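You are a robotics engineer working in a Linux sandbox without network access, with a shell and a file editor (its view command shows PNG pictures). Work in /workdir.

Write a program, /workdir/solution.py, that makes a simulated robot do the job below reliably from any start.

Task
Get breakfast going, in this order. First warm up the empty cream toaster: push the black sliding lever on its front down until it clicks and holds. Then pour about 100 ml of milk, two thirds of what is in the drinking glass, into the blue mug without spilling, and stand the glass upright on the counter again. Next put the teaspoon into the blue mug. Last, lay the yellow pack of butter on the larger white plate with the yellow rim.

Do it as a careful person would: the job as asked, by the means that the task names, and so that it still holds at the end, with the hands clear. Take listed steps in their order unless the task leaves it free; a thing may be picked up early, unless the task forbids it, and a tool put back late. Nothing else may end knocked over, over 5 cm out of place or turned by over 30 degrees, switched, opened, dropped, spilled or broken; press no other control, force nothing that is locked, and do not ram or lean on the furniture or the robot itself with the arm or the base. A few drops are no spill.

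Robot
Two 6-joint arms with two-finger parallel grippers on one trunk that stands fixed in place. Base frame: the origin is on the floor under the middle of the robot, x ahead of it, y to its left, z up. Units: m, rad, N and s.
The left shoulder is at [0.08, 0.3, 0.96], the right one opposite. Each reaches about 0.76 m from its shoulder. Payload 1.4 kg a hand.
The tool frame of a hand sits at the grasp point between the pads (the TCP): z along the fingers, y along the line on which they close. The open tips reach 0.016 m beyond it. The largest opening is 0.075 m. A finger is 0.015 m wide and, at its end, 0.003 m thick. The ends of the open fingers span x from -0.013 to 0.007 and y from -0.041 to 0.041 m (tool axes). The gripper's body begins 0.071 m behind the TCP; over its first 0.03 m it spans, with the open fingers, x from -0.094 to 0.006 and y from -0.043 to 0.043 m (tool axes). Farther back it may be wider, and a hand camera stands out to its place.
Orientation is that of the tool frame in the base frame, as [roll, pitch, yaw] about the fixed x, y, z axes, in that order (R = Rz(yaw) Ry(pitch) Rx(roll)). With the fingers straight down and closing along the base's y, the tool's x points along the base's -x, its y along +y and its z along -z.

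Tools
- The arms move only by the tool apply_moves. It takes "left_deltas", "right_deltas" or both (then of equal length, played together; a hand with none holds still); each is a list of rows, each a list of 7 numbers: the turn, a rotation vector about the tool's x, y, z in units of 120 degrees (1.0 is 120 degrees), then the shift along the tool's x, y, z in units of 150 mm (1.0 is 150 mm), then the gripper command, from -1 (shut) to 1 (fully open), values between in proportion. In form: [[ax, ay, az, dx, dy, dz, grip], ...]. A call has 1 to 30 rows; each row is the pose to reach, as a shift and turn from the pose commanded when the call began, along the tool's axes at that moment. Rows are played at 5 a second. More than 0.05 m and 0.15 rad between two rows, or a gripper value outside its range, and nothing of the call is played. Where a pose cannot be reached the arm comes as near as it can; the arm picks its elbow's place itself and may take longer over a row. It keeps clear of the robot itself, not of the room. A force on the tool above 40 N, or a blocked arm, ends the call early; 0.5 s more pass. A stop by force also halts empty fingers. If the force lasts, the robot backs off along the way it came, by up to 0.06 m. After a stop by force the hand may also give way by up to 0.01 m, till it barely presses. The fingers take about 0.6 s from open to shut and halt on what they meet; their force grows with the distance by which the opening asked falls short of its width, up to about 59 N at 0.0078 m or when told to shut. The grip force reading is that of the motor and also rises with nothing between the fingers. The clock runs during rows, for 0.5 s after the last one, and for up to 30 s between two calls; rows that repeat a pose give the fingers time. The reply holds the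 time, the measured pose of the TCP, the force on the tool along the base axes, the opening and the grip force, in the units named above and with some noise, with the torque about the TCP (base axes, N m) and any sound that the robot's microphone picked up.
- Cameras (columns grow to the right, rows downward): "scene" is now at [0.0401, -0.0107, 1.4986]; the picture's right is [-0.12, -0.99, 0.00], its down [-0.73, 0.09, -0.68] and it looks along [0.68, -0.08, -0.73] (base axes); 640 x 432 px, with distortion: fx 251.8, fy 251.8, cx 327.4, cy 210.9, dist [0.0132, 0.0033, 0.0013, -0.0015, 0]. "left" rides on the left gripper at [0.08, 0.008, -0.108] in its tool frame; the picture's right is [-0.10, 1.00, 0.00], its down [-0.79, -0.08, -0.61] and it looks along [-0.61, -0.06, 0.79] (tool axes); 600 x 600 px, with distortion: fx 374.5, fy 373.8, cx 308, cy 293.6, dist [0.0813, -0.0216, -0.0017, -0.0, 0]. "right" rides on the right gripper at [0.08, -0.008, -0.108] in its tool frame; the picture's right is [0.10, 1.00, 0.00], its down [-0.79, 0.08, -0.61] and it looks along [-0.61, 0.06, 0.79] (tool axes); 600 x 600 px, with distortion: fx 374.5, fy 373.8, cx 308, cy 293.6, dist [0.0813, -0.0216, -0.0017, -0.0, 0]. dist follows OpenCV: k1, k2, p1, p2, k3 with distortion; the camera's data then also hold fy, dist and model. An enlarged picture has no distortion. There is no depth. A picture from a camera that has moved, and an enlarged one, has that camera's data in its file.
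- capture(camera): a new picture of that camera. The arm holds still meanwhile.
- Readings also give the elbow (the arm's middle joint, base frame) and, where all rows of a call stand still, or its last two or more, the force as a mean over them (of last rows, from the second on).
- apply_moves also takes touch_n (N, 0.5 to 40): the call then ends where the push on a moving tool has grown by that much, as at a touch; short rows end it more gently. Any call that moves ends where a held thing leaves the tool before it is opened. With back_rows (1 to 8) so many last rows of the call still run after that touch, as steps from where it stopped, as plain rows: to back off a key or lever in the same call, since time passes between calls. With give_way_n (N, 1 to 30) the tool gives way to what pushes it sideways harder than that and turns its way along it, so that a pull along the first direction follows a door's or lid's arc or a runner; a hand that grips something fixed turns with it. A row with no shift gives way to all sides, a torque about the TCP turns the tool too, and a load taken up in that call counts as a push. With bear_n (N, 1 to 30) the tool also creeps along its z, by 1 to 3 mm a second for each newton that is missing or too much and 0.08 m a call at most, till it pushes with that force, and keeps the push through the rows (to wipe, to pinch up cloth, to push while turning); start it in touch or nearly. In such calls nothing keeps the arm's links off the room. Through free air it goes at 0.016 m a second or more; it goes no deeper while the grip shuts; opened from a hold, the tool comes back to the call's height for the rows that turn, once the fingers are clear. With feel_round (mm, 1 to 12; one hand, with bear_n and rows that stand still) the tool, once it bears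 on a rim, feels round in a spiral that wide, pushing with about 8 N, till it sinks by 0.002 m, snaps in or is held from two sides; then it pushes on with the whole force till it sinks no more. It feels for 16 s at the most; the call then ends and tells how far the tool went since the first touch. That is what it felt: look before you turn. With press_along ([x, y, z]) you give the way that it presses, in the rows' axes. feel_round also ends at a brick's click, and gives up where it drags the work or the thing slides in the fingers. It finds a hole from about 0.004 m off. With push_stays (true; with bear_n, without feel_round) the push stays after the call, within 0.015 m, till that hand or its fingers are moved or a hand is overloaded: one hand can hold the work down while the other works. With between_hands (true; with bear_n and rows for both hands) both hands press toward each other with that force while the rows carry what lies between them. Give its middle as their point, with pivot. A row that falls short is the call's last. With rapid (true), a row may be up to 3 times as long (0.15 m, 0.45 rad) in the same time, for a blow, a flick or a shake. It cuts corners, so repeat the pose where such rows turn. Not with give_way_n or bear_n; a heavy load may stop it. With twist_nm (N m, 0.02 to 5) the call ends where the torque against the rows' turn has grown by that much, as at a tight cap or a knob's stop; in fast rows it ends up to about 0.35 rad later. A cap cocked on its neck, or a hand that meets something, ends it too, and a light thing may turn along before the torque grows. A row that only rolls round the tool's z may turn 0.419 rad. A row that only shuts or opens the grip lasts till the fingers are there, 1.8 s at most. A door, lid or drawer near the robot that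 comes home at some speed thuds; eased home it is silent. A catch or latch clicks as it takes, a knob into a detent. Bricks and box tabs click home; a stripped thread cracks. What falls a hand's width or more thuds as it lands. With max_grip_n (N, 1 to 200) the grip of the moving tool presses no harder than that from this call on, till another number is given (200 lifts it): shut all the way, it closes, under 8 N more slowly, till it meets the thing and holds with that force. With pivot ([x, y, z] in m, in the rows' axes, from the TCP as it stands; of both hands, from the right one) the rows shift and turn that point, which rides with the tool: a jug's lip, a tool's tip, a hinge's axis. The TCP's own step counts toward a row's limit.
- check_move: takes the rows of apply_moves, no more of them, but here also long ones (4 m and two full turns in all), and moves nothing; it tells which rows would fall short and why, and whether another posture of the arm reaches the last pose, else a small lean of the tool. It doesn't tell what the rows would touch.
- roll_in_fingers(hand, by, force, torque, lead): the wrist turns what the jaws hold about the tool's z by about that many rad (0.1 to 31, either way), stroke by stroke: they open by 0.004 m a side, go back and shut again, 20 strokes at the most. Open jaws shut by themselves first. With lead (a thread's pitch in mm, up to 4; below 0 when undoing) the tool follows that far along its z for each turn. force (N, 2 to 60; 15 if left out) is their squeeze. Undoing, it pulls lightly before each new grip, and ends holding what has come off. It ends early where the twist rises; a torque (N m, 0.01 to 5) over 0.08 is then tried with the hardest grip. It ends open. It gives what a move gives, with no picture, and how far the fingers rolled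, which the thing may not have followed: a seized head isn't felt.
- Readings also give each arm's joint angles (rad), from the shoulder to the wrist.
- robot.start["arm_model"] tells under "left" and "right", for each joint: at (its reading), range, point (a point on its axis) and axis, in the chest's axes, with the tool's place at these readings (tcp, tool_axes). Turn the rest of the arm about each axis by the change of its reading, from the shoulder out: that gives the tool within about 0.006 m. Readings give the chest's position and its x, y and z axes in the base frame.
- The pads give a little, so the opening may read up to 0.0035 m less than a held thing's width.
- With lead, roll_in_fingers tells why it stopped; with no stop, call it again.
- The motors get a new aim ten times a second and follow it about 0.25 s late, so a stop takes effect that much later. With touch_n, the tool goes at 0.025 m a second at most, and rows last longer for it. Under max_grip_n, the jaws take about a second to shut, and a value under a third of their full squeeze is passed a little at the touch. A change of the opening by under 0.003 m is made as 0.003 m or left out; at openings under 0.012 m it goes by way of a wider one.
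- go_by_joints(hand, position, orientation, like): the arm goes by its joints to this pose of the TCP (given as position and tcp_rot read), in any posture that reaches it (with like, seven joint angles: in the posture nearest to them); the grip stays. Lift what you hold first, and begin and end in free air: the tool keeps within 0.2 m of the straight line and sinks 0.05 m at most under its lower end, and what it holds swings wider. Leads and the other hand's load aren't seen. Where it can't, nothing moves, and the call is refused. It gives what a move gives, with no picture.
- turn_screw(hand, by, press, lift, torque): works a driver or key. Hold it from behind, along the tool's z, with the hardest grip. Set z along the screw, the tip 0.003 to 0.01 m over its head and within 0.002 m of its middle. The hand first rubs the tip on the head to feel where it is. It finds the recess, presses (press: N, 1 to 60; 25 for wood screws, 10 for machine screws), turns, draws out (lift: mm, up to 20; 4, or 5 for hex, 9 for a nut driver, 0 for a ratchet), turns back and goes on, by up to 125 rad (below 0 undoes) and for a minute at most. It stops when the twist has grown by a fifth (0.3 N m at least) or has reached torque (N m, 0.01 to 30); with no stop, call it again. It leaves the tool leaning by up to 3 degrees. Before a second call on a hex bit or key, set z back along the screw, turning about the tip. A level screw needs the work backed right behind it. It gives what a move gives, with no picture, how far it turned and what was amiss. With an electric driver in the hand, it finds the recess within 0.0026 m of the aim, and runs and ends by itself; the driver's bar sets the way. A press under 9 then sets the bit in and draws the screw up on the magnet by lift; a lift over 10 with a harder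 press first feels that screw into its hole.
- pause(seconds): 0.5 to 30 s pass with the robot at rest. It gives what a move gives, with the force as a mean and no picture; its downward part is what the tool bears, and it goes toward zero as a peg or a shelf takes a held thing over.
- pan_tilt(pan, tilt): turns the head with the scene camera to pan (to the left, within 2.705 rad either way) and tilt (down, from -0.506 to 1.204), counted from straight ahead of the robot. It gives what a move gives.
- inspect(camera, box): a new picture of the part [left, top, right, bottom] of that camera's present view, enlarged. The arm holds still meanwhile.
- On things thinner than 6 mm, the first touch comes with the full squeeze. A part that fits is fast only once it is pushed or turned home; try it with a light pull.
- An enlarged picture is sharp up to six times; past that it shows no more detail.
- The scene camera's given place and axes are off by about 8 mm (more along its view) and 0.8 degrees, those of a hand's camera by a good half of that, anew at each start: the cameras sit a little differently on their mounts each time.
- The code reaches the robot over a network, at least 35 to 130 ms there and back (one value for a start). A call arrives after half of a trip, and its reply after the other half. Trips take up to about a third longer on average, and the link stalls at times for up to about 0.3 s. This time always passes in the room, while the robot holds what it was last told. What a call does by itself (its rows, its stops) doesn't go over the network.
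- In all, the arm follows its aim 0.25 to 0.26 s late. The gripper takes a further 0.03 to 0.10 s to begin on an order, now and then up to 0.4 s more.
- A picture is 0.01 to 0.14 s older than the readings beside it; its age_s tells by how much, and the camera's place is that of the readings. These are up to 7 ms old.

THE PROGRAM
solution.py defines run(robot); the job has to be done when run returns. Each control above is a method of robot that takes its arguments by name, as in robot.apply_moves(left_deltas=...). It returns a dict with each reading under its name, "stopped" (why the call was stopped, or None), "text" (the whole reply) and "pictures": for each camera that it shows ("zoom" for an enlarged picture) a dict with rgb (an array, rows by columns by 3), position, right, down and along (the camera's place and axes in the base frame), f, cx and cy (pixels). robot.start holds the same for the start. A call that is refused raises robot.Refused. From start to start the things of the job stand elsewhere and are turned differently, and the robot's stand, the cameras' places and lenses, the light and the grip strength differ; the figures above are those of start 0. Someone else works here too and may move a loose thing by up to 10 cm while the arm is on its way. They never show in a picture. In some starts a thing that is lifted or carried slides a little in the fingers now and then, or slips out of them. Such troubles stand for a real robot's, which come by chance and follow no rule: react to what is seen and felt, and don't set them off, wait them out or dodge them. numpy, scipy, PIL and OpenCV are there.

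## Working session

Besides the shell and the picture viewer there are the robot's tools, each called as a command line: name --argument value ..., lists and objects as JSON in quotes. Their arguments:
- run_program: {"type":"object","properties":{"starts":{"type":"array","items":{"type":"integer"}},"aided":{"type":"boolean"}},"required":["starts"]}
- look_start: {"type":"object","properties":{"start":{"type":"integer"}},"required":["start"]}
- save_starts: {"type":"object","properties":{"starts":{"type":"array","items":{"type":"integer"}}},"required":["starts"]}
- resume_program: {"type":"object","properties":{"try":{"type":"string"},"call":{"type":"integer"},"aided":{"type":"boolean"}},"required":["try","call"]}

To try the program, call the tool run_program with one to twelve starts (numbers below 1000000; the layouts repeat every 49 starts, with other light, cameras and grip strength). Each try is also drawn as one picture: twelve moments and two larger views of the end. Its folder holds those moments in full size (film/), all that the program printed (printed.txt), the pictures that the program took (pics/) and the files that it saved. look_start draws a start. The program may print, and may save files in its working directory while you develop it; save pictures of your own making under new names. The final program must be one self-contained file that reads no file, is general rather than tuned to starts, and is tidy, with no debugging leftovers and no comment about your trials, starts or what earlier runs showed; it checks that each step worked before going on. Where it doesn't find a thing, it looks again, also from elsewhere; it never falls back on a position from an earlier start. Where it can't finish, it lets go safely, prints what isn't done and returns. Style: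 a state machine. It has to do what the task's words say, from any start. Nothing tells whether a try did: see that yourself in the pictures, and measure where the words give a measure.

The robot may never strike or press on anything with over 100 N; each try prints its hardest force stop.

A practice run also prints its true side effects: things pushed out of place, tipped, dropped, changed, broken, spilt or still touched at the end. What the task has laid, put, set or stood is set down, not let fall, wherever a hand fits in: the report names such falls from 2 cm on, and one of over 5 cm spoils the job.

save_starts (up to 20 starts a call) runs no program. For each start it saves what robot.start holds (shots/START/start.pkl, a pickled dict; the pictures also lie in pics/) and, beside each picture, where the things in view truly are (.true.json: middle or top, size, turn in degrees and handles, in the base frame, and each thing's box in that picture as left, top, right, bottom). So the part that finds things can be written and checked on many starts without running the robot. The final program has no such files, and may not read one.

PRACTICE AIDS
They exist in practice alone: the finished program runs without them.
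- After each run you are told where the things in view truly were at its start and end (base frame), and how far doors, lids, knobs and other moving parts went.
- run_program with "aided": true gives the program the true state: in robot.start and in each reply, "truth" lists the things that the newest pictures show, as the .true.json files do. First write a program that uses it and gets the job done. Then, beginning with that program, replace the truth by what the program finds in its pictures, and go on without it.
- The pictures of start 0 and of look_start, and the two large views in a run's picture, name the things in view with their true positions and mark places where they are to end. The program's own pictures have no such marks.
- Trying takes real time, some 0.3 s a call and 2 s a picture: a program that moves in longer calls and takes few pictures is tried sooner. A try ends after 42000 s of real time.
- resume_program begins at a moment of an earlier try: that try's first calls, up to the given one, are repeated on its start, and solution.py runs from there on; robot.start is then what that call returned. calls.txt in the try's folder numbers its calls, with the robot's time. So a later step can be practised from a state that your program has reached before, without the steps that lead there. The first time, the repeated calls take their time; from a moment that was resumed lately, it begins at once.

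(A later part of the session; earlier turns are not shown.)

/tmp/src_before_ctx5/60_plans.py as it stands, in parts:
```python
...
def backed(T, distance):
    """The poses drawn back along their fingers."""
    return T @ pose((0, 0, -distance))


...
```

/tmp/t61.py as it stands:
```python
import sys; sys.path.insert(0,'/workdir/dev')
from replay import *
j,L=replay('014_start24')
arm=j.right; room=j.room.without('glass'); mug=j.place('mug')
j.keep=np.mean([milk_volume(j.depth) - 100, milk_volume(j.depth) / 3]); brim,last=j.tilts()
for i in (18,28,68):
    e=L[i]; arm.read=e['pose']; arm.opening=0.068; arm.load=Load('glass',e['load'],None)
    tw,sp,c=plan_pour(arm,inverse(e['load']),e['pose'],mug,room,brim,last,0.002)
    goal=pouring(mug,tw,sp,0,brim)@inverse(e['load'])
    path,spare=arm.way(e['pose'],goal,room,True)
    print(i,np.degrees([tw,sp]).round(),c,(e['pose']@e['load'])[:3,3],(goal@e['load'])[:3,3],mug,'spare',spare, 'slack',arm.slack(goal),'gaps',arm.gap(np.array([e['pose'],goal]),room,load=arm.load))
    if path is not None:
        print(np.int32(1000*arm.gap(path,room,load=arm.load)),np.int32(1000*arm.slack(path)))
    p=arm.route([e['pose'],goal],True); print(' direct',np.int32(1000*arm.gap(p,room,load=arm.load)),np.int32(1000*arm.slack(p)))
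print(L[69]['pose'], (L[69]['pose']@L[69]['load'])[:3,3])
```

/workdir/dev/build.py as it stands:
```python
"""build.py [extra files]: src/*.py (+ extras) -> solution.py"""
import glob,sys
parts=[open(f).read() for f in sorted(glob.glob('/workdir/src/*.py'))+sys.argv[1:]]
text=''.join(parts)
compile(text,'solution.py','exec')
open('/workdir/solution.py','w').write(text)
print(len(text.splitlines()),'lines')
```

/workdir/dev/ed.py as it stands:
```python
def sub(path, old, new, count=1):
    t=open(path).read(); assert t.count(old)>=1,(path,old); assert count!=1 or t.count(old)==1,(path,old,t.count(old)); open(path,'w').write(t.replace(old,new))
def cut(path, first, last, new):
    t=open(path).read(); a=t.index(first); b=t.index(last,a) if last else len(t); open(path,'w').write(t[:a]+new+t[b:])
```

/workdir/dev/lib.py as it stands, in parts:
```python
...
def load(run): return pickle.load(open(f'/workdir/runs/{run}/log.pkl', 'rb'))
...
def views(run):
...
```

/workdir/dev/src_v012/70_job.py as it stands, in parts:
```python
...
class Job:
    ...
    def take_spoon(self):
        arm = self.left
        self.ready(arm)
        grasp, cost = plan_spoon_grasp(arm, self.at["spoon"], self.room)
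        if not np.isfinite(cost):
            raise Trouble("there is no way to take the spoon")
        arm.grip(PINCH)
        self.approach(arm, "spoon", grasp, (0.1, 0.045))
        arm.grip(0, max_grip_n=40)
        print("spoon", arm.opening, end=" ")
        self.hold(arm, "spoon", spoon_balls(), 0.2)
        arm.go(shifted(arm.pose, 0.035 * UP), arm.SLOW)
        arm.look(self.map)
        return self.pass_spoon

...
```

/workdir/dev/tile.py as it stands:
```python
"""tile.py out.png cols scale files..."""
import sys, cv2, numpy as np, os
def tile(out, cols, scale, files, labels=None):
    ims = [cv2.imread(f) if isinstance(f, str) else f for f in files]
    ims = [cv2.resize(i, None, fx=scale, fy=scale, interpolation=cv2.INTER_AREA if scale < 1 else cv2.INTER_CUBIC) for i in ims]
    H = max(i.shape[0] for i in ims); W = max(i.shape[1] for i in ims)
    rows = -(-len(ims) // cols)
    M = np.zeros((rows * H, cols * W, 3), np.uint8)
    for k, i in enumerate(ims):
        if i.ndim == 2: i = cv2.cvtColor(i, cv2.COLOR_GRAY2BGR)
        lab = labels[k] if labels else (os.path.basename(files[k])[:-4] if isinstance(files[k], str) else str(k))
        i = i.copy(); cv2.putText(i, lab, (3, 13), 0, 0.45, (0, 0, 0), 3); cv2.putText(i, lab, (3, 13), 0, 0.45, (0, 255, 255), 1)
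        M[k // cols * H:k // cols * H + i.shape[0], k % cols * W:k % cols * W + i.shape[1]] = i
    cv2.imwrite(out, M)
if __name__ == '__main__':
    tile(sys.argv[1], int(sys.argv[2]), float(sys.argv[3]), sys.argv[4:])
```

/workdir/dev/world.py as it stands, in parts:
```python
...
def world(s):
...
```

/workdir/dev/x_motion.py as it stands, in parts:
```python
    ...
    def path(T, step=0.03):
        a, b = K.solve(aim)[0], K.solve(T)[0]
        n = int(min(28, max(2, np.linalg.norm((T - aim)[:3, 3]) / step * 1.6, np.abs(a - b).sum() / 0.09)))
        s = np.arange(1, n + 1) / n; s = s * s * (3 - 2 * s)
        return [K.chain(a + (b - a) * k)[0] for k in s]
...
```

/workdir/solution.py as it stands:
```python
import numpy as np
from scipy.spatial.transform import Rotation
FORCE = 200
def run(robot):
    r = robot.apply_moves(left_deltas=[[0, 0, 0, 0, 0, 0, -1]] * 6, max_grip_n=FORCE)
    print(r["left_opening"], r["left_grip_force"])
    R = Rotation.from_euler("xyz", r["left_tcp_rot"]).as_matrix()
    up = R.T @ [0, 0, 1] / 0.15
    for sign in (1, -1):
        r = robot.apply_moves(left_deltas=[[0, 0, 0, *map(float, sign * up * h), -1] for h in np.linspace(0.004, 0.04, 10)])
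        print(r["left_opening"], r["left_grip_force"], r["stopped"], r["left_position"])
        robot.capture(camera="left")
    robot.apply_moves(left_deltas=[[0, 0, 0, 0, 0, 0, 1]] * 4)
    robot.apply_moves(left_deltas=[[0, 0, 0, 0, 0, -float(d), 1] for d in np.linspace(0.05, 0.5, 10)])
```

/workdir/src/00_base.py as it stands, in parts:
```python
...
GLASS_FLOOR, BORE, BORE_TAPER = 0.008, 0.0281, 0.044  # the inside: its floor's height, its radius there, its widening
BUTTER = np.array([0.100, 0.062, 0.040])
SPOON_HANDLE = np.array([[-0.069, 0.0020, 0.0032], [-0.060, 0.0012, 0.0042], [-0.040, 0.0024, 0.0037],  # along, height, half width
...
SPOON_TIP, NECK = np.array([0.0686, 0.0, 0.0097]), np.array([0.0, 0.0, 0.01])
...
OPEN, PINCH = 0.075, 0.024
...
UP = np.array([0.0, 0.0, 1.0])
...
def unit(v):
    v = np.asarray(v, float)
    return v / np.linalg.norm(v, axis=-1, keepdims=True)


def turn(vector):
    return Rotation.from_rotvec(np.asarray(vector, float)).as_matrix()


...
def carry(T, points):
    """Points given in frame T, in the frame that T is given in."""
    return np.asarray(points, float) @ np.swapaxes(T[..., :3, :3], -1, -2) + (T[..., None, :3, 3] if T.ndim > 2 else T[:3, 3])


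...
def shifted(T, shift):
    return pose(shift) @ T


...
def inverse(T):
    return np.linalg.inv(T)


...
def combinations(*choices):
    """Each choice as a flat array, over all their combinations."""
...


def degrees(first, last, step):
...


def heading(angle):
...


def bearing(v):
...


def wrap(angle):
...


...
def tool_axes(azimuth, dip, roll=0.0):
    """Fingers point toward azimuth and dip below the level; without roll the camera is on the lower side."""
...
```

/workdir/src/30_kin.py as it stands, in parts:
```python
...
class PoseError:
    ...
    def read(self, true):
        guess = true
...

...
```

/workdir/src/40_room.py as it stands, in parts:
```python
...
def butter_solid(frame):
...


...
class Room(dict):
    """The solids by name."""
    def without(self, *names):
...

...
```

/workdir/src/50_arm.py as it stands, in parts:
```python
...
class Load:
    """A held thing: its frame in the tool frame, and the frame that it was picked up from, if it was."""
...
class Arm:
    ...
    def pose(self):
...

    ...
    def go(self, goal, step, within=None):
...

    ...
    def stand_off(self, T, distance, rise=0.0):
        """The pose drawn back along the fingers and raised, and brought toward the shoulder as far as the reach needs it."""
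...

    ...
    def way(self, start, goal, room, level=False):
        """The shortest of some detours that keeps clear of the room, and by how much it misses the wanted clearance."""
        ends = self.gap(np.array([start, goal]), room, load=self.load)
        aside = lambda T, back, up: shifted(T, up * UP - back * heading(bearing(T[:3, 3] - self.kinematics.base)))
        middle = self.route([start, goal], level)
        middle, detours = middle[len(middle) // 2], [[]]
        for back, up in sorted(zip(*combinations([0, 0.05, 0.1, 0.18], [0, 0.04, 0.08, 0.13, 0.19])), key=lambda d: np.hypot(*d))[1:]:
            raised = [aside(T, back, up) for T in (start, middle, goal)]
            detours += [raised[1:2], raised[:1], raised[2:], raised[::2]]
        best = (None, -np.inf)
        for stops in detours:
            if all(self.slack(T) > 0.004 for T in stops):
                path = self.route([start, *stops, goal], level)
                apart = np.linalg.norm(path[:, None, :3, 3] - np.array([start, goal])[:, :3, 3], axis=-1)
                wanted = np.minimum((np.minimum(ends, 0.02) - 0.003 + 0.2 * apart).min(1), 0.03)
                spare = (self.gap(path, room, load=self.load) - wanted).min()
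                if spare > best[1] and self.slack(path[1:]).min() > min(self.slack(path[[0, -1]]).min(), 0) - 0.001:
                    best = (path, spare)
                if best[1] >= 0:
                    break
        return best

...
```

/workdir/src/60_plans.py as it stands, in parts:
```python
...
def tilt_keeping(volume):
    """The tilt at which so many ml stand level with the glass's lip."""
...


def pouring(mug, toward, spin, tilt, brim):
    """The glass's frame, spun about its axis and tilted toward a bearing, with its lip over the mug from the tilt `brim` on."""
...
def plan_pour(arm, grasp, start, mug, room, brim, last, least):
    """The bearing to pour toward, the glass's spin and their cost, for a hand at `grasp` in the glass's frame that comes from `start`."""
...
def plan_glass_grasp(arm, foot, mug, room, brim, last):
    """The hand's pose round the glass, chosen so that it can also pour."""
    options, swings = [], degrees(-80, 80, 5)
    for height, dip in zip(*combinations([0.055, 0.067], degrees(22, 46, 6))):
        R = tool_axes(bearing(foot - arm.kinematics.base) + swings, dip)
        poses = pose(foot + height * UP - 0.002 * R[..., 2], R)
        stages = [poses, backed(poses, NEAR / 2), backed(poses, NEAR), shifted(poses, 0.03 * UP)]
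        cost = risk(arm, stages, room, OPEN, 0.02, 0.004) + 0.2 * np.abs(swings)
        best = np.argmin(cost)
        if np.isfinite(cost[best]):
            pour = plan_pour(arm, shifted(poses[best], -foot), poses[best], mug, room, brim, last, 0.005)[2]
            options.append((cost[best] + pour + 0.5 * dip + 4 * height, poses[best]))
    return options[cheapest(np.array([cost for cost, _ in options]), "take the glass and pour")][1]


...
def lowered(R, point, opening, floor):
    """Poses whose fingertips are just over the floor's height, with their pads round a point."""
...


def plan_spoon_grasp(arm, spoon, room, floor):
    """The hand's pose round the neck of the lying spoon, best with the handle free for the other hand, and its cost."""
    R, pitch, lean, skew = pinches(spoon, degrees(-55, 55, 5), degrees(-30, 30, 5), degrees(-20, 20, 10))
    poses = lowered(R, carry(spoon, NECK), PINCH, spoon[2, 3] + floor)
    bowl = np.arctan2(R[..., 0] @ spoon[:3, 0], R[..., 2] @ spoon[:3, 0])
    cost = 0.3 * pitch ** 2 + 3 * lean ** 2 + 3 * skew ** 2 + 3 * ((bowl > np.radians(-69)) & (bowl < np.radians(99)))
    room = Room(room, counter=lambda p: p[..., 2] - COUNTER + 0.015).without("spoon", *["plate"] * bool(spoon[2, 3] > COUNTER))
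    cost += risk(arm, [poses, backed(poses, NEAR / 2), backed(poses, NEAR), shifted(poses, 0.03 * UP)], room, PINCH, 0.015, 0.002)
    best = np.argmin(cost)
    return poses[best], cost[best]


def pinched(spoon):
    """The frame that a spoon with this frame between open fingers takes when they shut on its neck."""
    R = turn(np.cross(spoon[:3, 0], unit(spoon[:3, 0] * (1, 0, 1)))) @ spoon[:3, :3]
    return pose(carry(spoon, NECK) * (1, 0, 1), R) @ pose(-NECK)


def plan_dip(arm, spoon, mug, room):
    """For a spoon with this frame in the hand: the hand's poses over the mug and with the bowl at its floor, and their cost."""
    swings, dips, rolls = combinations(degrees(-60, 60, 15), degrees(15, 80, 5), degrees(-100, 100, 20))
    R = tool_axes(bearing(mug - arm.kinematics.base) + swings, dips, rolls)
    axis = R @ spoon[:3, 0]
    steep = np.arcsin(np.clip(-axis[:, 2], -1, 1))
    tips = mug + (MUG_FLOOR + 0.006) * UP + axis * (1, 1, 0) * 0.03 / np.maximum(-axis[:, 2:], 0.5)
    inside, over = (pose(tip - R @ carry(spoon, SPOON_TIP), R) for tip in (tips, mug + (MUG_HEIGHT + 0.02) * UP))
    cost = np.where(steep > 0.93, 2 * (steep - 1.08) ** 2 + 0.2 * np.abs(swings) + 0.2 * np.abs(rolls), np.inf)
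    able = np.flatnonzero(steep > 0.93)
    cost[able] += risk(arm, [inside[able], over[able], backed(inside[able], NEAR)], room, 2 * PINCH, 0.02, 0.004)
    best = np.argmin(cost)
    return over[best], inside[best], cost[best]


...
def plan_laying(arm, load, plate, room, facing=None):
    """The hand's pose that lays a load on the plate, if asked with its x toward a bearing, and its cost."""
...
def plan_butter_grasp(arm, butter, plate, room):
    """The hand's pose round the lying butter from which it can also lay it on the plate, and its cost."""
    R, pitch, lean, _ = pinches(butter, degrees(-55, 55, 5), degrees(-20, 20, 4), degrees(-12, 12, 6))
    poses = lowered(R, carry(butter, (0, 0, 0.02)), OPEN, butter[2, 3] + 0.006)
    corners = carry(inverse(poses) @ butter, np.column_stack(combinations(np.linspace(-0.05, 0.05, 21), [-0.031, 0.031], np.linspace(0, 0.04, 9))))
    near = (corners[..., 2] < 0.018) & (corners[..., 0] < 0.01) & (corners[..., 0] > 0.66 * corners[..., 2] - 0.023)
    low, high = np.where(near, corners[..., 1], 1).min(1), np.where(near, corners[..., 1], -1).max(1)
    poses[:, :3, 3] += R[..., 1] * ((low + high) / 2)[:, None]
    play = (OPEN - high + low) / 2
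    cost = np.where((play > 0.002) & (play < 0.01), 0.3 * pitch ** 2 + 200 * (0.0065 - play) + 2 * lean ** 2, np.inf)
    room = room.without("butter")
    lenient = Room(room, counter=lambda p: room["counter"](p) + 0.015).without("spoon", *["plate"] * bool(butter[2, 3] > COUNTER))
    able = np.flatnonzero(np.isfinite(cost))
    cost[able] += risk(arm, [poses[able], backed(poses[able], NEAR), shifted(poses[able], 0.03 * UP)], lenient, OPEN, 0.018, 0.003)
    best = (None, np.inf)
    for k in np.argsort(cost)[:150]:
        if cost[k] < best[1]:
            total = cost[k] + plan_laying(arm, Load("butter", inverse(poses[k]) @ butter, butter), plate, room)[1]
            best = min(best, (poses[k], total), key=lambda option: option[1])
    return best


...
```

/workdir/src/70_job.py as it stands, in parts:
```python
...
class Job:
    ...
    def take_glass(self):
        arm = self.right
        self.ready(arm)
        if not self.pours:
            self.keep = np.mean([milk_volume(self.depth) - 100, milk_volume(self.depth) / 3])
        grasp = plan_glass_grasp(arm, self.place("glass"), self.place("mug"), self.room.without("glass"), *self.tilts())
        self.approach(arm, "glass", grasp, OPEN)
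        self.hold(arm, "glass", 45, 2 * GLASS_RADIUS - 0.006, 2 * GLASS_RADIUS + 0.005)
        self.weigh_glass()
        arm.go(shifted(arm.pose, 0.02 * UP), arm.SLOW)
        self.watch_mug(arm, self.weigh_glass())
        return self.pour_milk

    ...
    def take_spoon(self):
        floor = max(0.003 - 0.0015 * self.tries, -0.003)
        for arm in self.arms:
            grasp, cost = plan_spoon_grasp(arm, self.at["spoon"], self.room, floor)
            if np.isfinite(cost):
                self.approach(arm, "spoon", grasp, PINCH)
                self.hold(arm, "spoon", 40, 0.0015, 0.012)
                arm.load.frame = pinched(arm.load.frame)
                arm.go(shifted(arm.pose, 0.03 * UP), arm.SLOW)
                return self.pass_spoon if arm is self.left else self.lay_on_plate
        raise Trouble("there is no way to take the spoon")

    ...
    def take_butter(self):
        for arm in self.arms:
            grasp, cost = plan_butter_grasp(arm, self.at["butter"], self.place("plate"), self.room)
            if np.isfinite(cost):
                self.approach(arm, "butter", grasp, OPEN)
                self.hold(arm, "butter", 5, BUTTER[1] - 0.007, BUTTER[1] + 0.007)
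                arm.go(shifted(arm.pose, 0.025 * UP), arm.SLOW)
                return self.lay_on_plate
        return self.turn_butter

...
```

View /tmp/a.png

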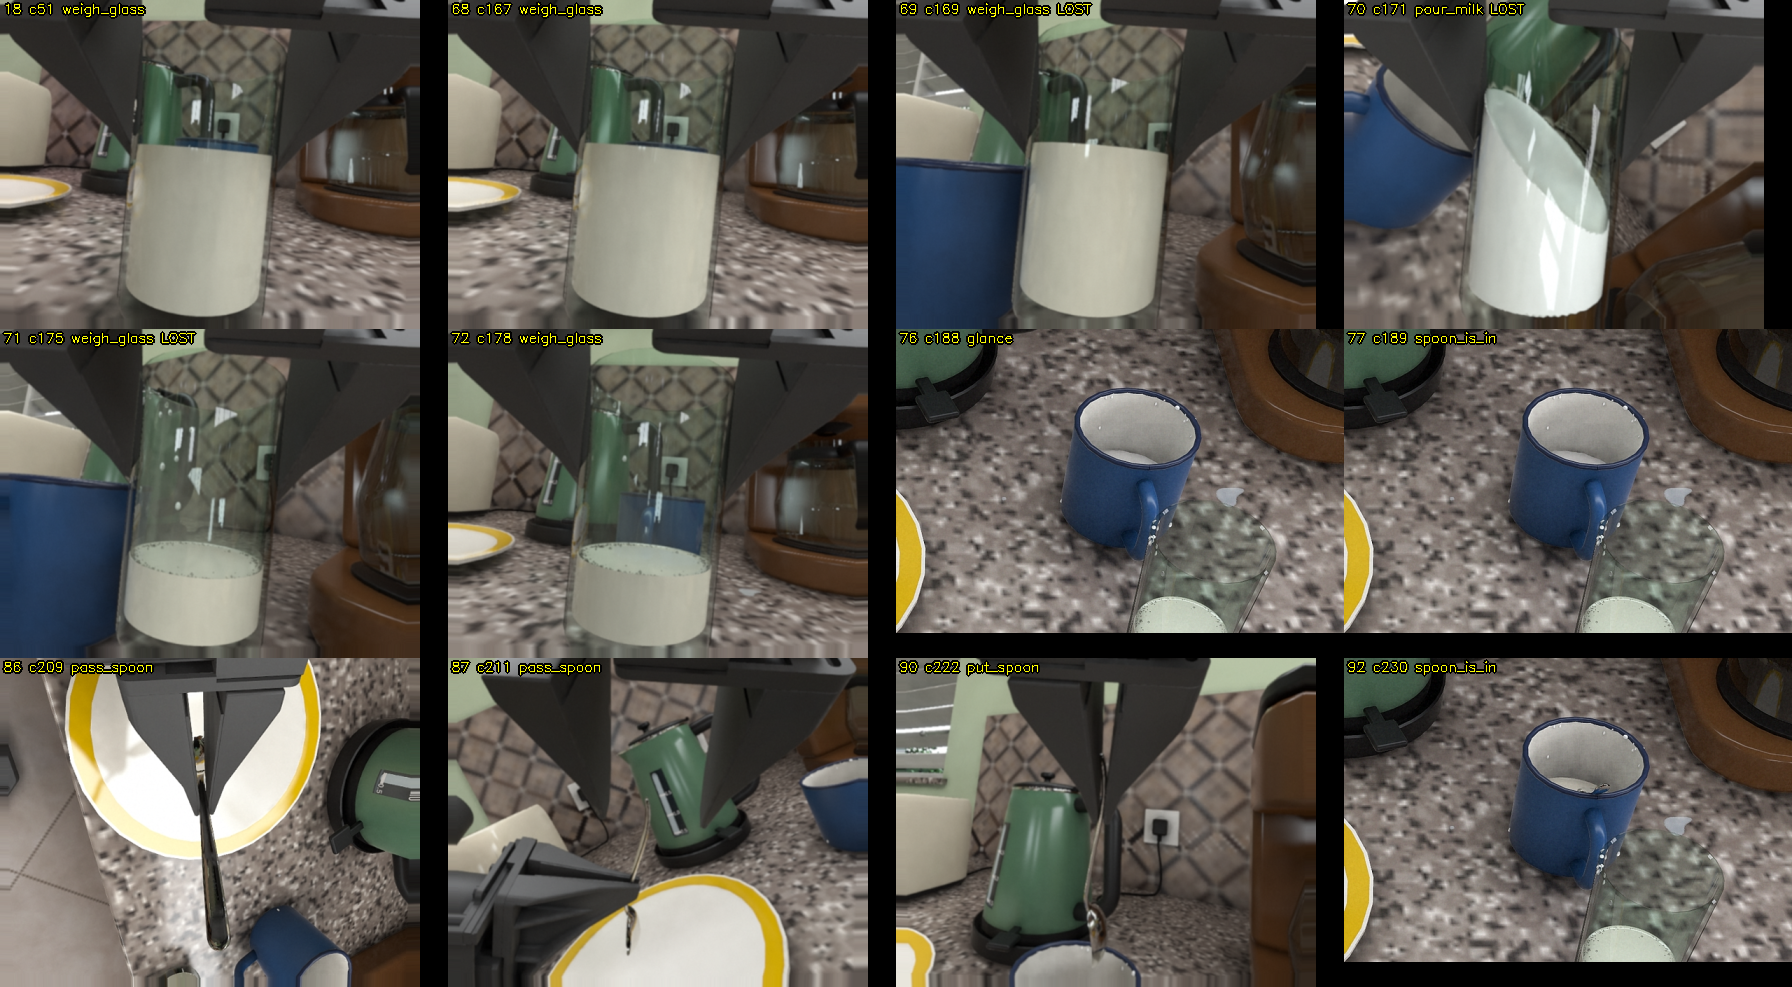

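```bash
cd /workdir && python3 - <<'EOF'
import sys; sys.path.insert(0,'dev')
from ed import *
p='src/50_arm.py'
sub(p,'''        aside = lambda T, back, up: shifted(T, up * UP - back * heading(bearing(T[:3, 3] - self.kinematics.base)))
''','''        aside = lambda T, shift: shifted(T, turn(bearing(T[:3, 3] - self.kinematics.base) * UP) @ shift)
''')
sub(p,'''        for back, up in sorted(zip(*combinations([0, 0.05, 0.1, 0.18], [0, 0.04, 0.08, 0.13, 0.19])), key=lambda d: np.hypot(*d))[1:]:
            raised = [aside(T, back, up) for T in (start, middle, goal)]
''','''        shifts = np.column_stack(combinations([0, -0.05, -0.1, -0.18], [0, -0.05, 0.05], [0, 0.04, 0.08, 0.13, 0.19]))
        for shift in shifts[np.argsort(np.linalg.norm(shifts, axis=1))[1:]]:
            raised = [aside(T, shift) for T in (start, middle, goal)]
''')
p='src/60_plans.py'
s=open(p).read()
a=s.index('def pinched(spoon):'); b=s.index('def plan_dip(')
s=s[:a]+s[b:]
s=s.replace('''def plan_spoon_grasp(''','''def pinched(frame, middle):
    """The frame that a thing between open fingers takes when they shut on its sides, round a point of it."""
    across = frame[:3, 1] * np.sign(frame[1, 1])
    return pose(carry(frame, middle) * (1, 0, 1), turn(np.cross(across, (0, 1, 0))) @ frame[:3, :3]) @ pose(-middle)


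def plan_spoon_grasp(''')
s=s.replace('poses = lowered(R, carry(butter, (0, 0, 0.02)), OPEN,','poses = lowered(R, carry(butter, CORE), OPEN,')
s=s.replace('Load("butter", inverse(poses[k]) @ butter, butter)','Load("butter", pinched(inverse(poses[k]) @ butter, CORE), butter)')
open(p,'w').write(s)
sub('src/00_base.py',"BUTTER = np.array([0.100, 0.062, 0.040])","BUTTER, CORE = np.array([0.100, 0.062, 0.040]), np.array([0.0, 0.0, 0.02])")
p='src/70_job.py'
sub(p,"pinched(arm.load.frame)","pinched(arm.load.frame, NECK)")
sub(p,'''5, BUTTER[1] - 0.007, BUTTER[1] + 0.007)
                arm.go(shifted(arm.pose, 0.025 * UP), arm.SLOW)''','''10, BUTTER[1] - 0.007, BUTTER[1] + 0.01)
                arm.load.frame = pinched(arm.load.frame, CORE)
                arm.go(shifted(arm.pose, 0.035 * UP), arm.SLOW)''')
sub(p,'''        arm.go(shifted(arm.pose, 0.02 * UP), arm.SLOW)
        self.watch_mug''','''        arm.go(shifted(arm.pose, 0.035 * UP), arm.SLOW)
        self.watch_mug''')
EOF
python3 /tmp/t61.py | head -9; python3 dev/see.py 014_start19 5 0.6 "[16,17,18,19,20,21,22,23,24,28]"; python3 - <<'EOF'
import sys; sys.path.insert(0,'/workdir/dev')
from lib import *
L=views('014_start19')
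for i in range(16,28):
    e=L[i]
    if e['load'] is not None:
        G=e['pose']@e['load']; print(i,e['by'],e['n'],(1000*e['load'][:3,3]).round(1),e['load'][:3,2].round(3),'foot',G[:3,3].round(4),'tilt %.1f'%np.degrees(np.arccos(G[2,2])))
EOF
```

```text
18 [-80.  48.] 0.5798691551430666 [ 0.5278 -0.2435  0.8946] [ 0.6603 -0.1424  0.92  ] [ 0.676 -0.231  0.89 ] spare -0.00479422337917617 slack 0.023471722192859534 gaps [0.0036 0.0119]
[ 3 10 16 23 30 36 43 45 46 48 50 51 53 49 45 42 38 35 33 32 30 30 33 26 17 13  9  9 11] [ 97  95  94  93  92  91  91  95  99 104 109 114 111 106 102  98  94  90  86  75  62  49  35  34  33  31  29  26  23]
 direct [  3   5   6   7   0  -6 -12 -18 -23 -28 -31 -33 -35 -26 -16  -7   2  11] [ 97 101 105 109 114 119 124 120 116 112 108  97  85  73  61  49  36  23]
28 [-80.  48.] 0.5938249339296815 [ 0.5268 -0.2432  0.895 ] [ 0.6603 -0.1424  0.92  ] [ 0.676 -0.231  0.89 ] spare -0.004788796836927196 slack 0.024286024253891536 gaps [0.0039 0.0119]
[ 3 10 17 23 30 37 43 45 47 48 50 52 53 50 46 42 39 36 33 32 30 30 33 26 17 13  9  9 11] [ 97  95  94  92  92  91  91  95  99 104 108 114 110 106 102  98  94  90  86  76  63  50  36  35  33  32  29  27  24]
 direct [  3   5   6   8   1  -5 -12 -18 -23 -27 -31 -33 -35 -26 -16  -7   2  11] [ 97 100 105 109 113 118 124 120 116 112 107  98  86  74  62  50  37  24]
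68 [ 90. -62.] 0.5842549218472677 [ 0.5259 -0.2422  0.897 ] [ 0.676 -0.321  0.92 ] [ 0.676 -0.231  0.89 ] spare 0.002999999999999999 slack 0.034575154573459055 gaps [0.006  0.0143]
[ 6 10 15 18 17 18 20 25 31 39 47 50 43 37 31 27 22 19 16 14] [ 96  99 103 107 112 117 122 122 118 114 110 103  95  87  79  71  62  53  44  34]
 direct [ 6  7  9  8  1 -2 -2  0  0  5  7  5  4  5  7 10 14] [ 96 100 104 108 113 118 123 120 116 112 108  97  85  72  60  47  34]
329 views
17 weigh_glass 51 [62.   0.  32.8] [-0.886  0.    -0.463] foot [ 0.6391 -0.2032  0.8904] tilt 0.1
18 weigh_glass 53 [62.   0.3 30.6] [-0.883  0.    -0.47 ] foot [ 0.6317 -0.2037  0.8953] tilt 1.8
19 weigh_glass 55 [61.9  0.4 30.6] [-0.882  0.    -0.47 ] foot [ 0.6123 -0.2984  0.9224] tilt 0.8
20 pour_milk 57 [62.   0.4 30.8] [-0.883  0.    -0.469] foot [ 0.6112 -0.2772  0.9641] tilt 47.3
21 weigh_glass 61 [62.   0.4 30.8] [-0.883  0.    -0.469] foot [ 0.6099 -0.3042  0.9099] tilt 2.8
22 weigh_glass 63 [58.   0.5 37.9] [-0.844  0.    -0.537] foot [ 0.6111 -0.3071  0.9247] tilt 0.6
23 pour_milk 65 [58.   0.5 38. ] [-0.844  0.    -0.537] foot [ 0.61   -0.2682  0.9773] tilt 59.9
24 weigh_glass 70 [58.   0.5 38. ] [-0.844  0.    -0.537] foot [ 0.611  -0.3002  0.916 ] tilt 3.3
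25 weigh_glass 72 [54.9  0.5 42.7] [-0.812  0.    -0.584] foot [ 0.6359 -0.2034  0.9156] tilt 0.0
26 set_down 74 [54.9  0.5 43.4] [-0.812  0.    -0.583] foot [ 0.6389 -0.2032  0.9083] tilt 0.1
27 set_down 77 [54.9  0.5 43.4] [-0.812  0.    -0.583] foot [ 0.6405 -0.2028  0.8901] tilt 0.4
```

View /tmp/a.png

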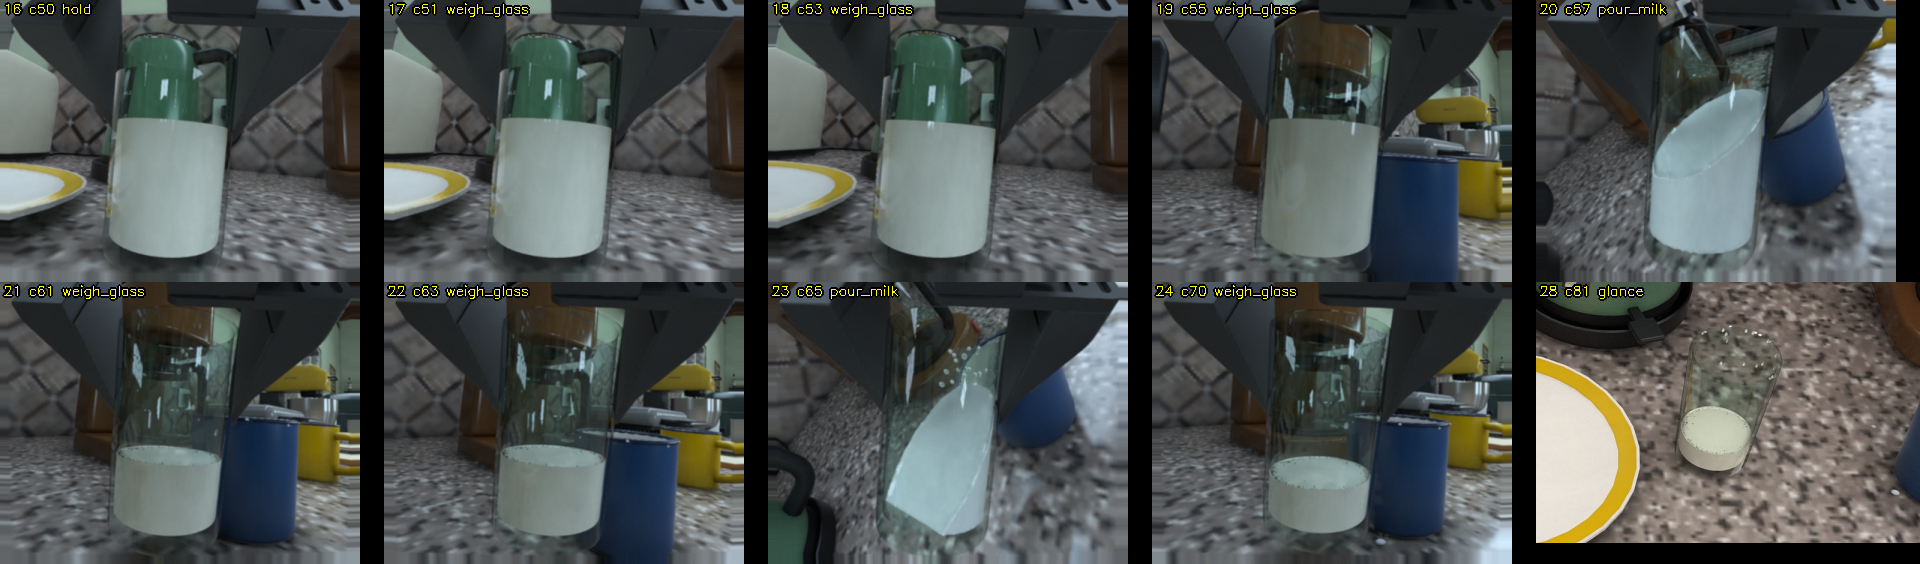

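```bash
cd /workdir && sed -n '/^def glass/,/^def find_butter/p' src/22_solids.py | head -120
```

```text
(no output)
```

```bash
cd /workdir && cat > /tmp/t62.py <<'EOF'
import sys; sys.path.insert(0,'/workdir/dev')
from lib import *
import re,os
for run in sys.argv[1:]:
    L=views(run); R=[e for e in L if e['cam']=='right' and e.get('load') is not None and e['opening']>0.06]
    if not R: continue
    g=inverse(R[0]['load']); o=[]
    last=None
    for e in R[-12:]:
        G=e['pose']@e['load']; tilt=np.degrees(np.arccos(G[2,2]))
        ang=np.degrees(np.arctan2(-e['load'][2,2],-e['load'][0,2]))
        if tilt>20:
            aside=np.degrees(np.arcsin(abs(unit(G[:3,2]*(1,1,0))@unit(e['pose'][:3,1]-G[:3,2]*0)/np.cos(np.radians(tilt))).clip(0,1)))
            o.append('[pour y.z %.2f]'%abs(e['pose'][2,1]/np.sin(np.radians(tilt))))
        else: o.append('%.1f'%ang)
    f=''
    if os.path.exists(f'runs/{run}/calls.pkl'):
        C=pickle.load(open(f'runs/{run}/calls.pkl','rb')); c=[c for c in C if c['n']<R[-3]['n'] and 'right_grip_force' in c['text']][-1]
        f=re.search('right_grip_force: (\S+)',c['text']).group(1)
    print(run,'h %.0f'%(1000*g[2,3]),'off %.1f'%(1000*g[:2,3]@unit(g[:2,2])),'F',f,*o)
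EOF
python3 /tmp/t62.py 011_start0 012_start1 012_start2 012_start4 012_start5 012_start6 012_start7 012_start10 012_start51 014_start19 014_start24 2>&1 | grep -v Warn; sed -n 1,200p src/22_solids.py | sed -n '/glass/,$p' | head -5; grep -n "^def " src/22_solids.py
```

```text
  f=re.search('right_grip_force: (\S+)',c['text']).group(1)
014_start19 h 70 off -0.4 F 40.1 27.6 28.1 28.1 [pour y.z 0.64] 28.0 32.5 [pour y.z 0.64] 32.5 35.7 35.7 35.7
014_start24 h 69 off -1.4 F 40.9 27.7 28.3 28.4 28.4 27.6 28.1 28.2 [pour y.z 0.86] 28.0 27.7 27.6 27.6
    """The column of milk in the frame of the glass's foot."""
    return np.vstack([circle(BORE, GLASS_FLOOR, 40), circle(BORE + BORE_TAPER * depth, GLASS_FLOOR + depth, 40)])


def first_edge(view):
3:def hull_of(pixels):
10:def fit_solid(view, shape, x, scale, strength, reaches=(0.016, 0.008, 0.004, 0.002)):
46:def falling(image, least):
51:def thick_spots(view, mask, height, least, most):
66:def filled(mask):
71:def mug_shape(x):
75:def find_mug(view, hints=()):
91:def handle_bearings(view, foot, blue):
102:def mug_is_missing(view, foot):
109:def dark_in_mug(view, foot):
117:def butter_points(rounding=0.004):
123:def find_butter(view, lift, hint=None):
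141:def milk_shape(depth):
146:def first_edge(view):
159:def find_glass(view, hints=()):
178:def refit_glass(view, frame, axis, depth):
```

```bash
cd /workdir && python3 - <<'EOF'
import sys; sys.path.insert(0,'dev')
from ed import *
sub('src/60_plans.py',"0.5 * dip + 4 * height","0.5 * dip + 15 * height")
EOF
cat > /tmp/t63.py <<'EOF'
import sys; sys.path.insert(0,'/workdir/dev')
from world import *
vol=151; brim,last=tilt_keeping(vol),tilt_keeping(50.5)+0.052
for s in eval(sys.argv[1]):
    w=world(s); t0=time.time(); o=[]; a=w.right
    room=w.room.without('glass'); G=plan_glass_grasp(a,w.glass,w.mug,room,brim,last); g=shifted(G,-w.glass); S=shifted(G,0.02*UP)
    tw,sp,c=plan_pour(a,g,S,w.mug,room,brim,last,0.002); P=pouring(w.mug,tw,sp,0,brim)@g
    park=pose((0.24,-0.52,1.0),tool_axes(-0.9,1.3)); s0=a.way(park,a.stand_off(G,0.11,0.03),w.room)[1]; s3=a.way(backed(G,NEAR),park,w.room)[1]
    a.load=Load('glass',inverse(g),pose(w.glass)); a.opening=0.068
    o.append('dip %.0f h %.0f aside %.0f ways %s'%(np.degrees(np.arcsin(-G[2,2])),1000*g[2,3],np.degrees(wrap(sp+bearing(g[:3,2]))),np.int32(1000*np.array([s0,a.way(S,P,room,True)[1],a.way(P,S,room,True)[1],s3]))))
    a=w.left; room=w.room.without('spoon'); B,c=plan_butter_grasp(a,w.butter,w.plate,room)
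    if B is None: o.append('TURN')
    else:
        park=pose((0.24,0.52,1.0),tool_axes(0.9,1.3)); s0=a.way(park,a.stand_off(B,0.11),room)[1]
        room=room.without('butter'); a.load=Load('butter',pinched(inverse(B)@w.butter,CORE),w.butter); a.opening=0.061; Lp,c2=plan_laying(a,a.load,w.plate,room); F=Lp@a.load.frame
        s1=a.way(shifted(B,0.02*UP),shifted(Lp,0.03*UP),room,True)[1]; a.load=None; a.opening=OPEN
        s2=a.way(backed(Lp,NEAR),park,Room(room,butter=butter_solid(F)))[1]
        o.append('| butter lean %.0f c %.1f lay %.1f short %.0f tilt %.0f ways %s'%(np.degrees(np.arcsin(B[2,1])),c,c2,1000*np.linalg.norm((F[:3,3]-w.plate)[:2]),np.degrees(np.arccos(min(F[2,2],1))),np.int32(1000*np.array([s0,s1,s2]))))
    print(s,*o,'%.0fs'%(time.time()-t0),flush=True)
EOF
(python3 /tmp/t63.py "range(0,20)" > /tmp/o1.txt 2>&1 &  python3 /tmp/t63.py "range(20,40)" > /tmp/o2.txt 2>&1; wait); cat /tmp/o1.txt /tmp/o2.txt
```

```text
0 dip 34 h 56 aside 30 ways [31  2  2  2] | butter lean 0 c 0.2 lay 0.0 short 0 tilt 0 ways [13  2  3] 1s
1 dip 34 h 56 aside 30 ways [28  2  2  2] | butter lean 0 c 0.2 lay 0.0 short 0 tilt 0 ways [9 2 3] 1s
2 dip 34 h 56 aside 30 ways [7 2 2 2] | butter lean 0 c 0.2 lay 0.0 short 0 tilt 0 ways [33  1  3] 2s
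3 dip 34 h 56 aside 30 ways [24  2  2  2] | butter lean 0 c 0.2 lay 0.0 short 0 tilt 0 ways [11  2  3] 1s
4 dip 34 h 56 aside -35 ways [24  2  2  2] | butter lean 0 c 0.2 lay 0.0 short 0 tilt 0 ways [18  2  0] 2s
5 dip 34 h 56 aside 30 ways [28  2  2  2] | butter lean 0 c 0.2 lay 0.0 short 0 tilt 0 ways [29  3  3] 1s
6 dip 34 h 56 aside 30 ways [25  2  2  2] | butter lean 8 c 0.7 lay 0.0 short 0 tilt 0 ways [48  1  3] 1s
7 dip 28 h 56 aside -60 ways [28  0  0  2] | butter lean 0 c 0.5 lay 0.3 short 0 tilt 6 ways [2 1 3] 1s
8 dip 34 h 56 aside 30 ways [24  0  0  2] | butter lean 0 c 0.2 lay 0.0 short 0 tilt 0 ways [33  2  3] 1s
9 dip 34 h 56 aside 35 ways [29  2  2  2] | butter lean 0 c 0.2 lay 0.0 short 0 tilt 0 ways [2 3 0] 1s
10 dip 34 h 56 aside 40 ways [34  2  2  2] | butter lean 0 c 0.5 lay 0.3 short 0 tilt 6 ways [16  3  3] 1s
11 dip 34 h 56 aside -30 ways [28  1  1  2] | butter lean -8 c 0.7 lay 0.0 short 0 tilt 0 ways [27  2  3] 2s
12 dip 34 h 56 aside 35 ways [32  2  2  2] | butter lean 0 c 0.2 lay 0.0 short 0 tilt 0 ways [32  0  3] 1s
13 dip 34 h 68 aside 30 ways [15  2  2  1] | butter lean 0 c 0.2 lay 0.0 short 0 tilt 0 ways [16  3  3] 1s
14 dip 34 h 56 aside 30 ways [10  2  2  2] | butter lean -20 c 1.2 lay 0.0 short 0 tilt 0 ways [35  2  0] 1s
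15 dip 34 h 56 aside 35 ways [25  2  2  2] | butter lean 16 c 1.5 lay 0.4 short 0 tilt 12 ways [63  2  1] 1s
16 dip 28 h 56 aside 70 ways [28  2  2  2] | butter lean 0 c 0.3 lay 0.1 short 0 tilt 6 ways [33  3  3] 1s
17 dip 34 h 56 aside 35 ways [24  2  2  2] | butter lean 0 c 0.2 lay 0.0 short 0 tilt 0 ways [36  3  3] 1s
18 dip 40 h 56 aside 30 ways [15  1  2  1] | butter lean 0 c 0.2 lay 0.0 short 0 tilt 0 ways [36  0  3] 1s
19 dip 34 h 56 aside 40 ways [34  2  2  2] | butter lean 0 c 0.3 lay 0.1 short 0 tilt 6 ways [33  0  3] 1s
20 dip 34 h 56 aside 30 ways [23  0  0  2] | butter lean 0 c 0.2 lay 0.0 short 0 tilt 0 ways [32  1  3] 1s
21 dip 34 h 56 aside 40 ways [33  2  2  2] | butter lean 0 c 0.2 lay 0.0 short 0 tilt 0 ways [33  0  3] 1s
22 dip 34 h 56 aside 30 ways [26  2  2  2] | butter lean 0 c 0.2 lay 0.0 short 0 tilt 0 ways [33  1  3] 1s
23 dip 34 h 56 aside 30 ways [24  2  2  2] | butter lean -4 c 0.5 lay 0.0 short 0 tilt 0 ways [11  0  3] 1s
24 dip 28 h 56 aside 60 ways [28  0  3  2] TURN 1s
25 dip 34 h 56 aside 30 ways [26  2  2  2] | butter lean -4 c 0.4 lay 0.0 short 0 tilt 0 ways [38  2  3] 1s
26 dip 34 h 56 aside 30 ways [1 2 2 2] | butter lean 0 c 0.2 lay 0.0 short 0 tilt 0 ways [31  3  3] 1s
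27 dip 34 h 56 aside 30 ways [10  2  2  2] | butter lean 0 c 0.2 lay 0.0 short 0 tilt 0 ways [36  1  3] 1s
28 dip 34 h 56 aside 30 ways [18  2  1  2] | butter lean -12 c 0.8 lay 0.1 short 0 tilt 6 ways [39  2  2] 2s
29 dip 34 h 56 aside 30 ways [3 2 2 2] | butter lean 0 c 0.2 lay 0.0 short 0 tilt 0 ways [36  0  3] 1s
30 dip 34 h 56 aside -30 ways [29  1  1  1] | butter lean 0 c 0.2 lay 0.0 short 0 tilt 0 ways [7 2 3] 2s
31 dip 34 h 56 aside -30 ways [24  2  2  2] | butter lean 12 c 0.9 lay 0.0 short 0 tilt 0 ways [50  2  3] 3s
32 dip 34 h 56 aside -35 ways [30  2  2  2] | butter lean -20 c 1.2 lay 0.0 short 0 tilt 0 ways [29  2  0] 3s
33 dip 34 h 56 aside 30 ways [25  2  2  2] | butter lean 12 c 1.0 lay 0.1 short 0 tilt 6 ways [55  0  1] 1s
34 dip 34 h 56 aside -30 ways [30  2  2  2] | butter lean 0 c 0.3 lay 0.1 short 0 tilt 6 ways [33  0  3] 2s
35 dip 34 h 56 aside 30 ways [8 0 0 2] | butter lean 12 c 1.0 lay 0.2 short 0 tilt 6 ways [52  2  0] 1s
36 dip 34 h 56 aside -30 ways [23  2  2  2] | butter lean 0 c 0.2 lay 0.0 short 0 tilt 0 ways [36  2  3] 3s
37 dip 34 h 56 aside 30 ways [0 2 2 2] | butter lean 0 c 0.2 lay 0.0 short 0 tilt 0 ways [29  0  3] 1s
38 dip 34 h 56 aside 30 ways [2 2 2 2] | butter lean 0 c 0.2 lay 0.0 short 0 tilt 0 ways [33  0  3] 1s
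39 dip 34 h 56 aside 30 ways [23  2  2  2] | butter lean 0 c 0.2 lay 0.0 short 0 tilt 0 ways [14  0  3] 1s
```

```bash
cd /workdir && python3 dev/build.py dev/x_rec.py && python3 dev/undefined.py; cp -r src dev/src_v018
```

```text
2009 lines
undefined []
unused []
attrs? {'items'}
1945 lines, longest 157
```

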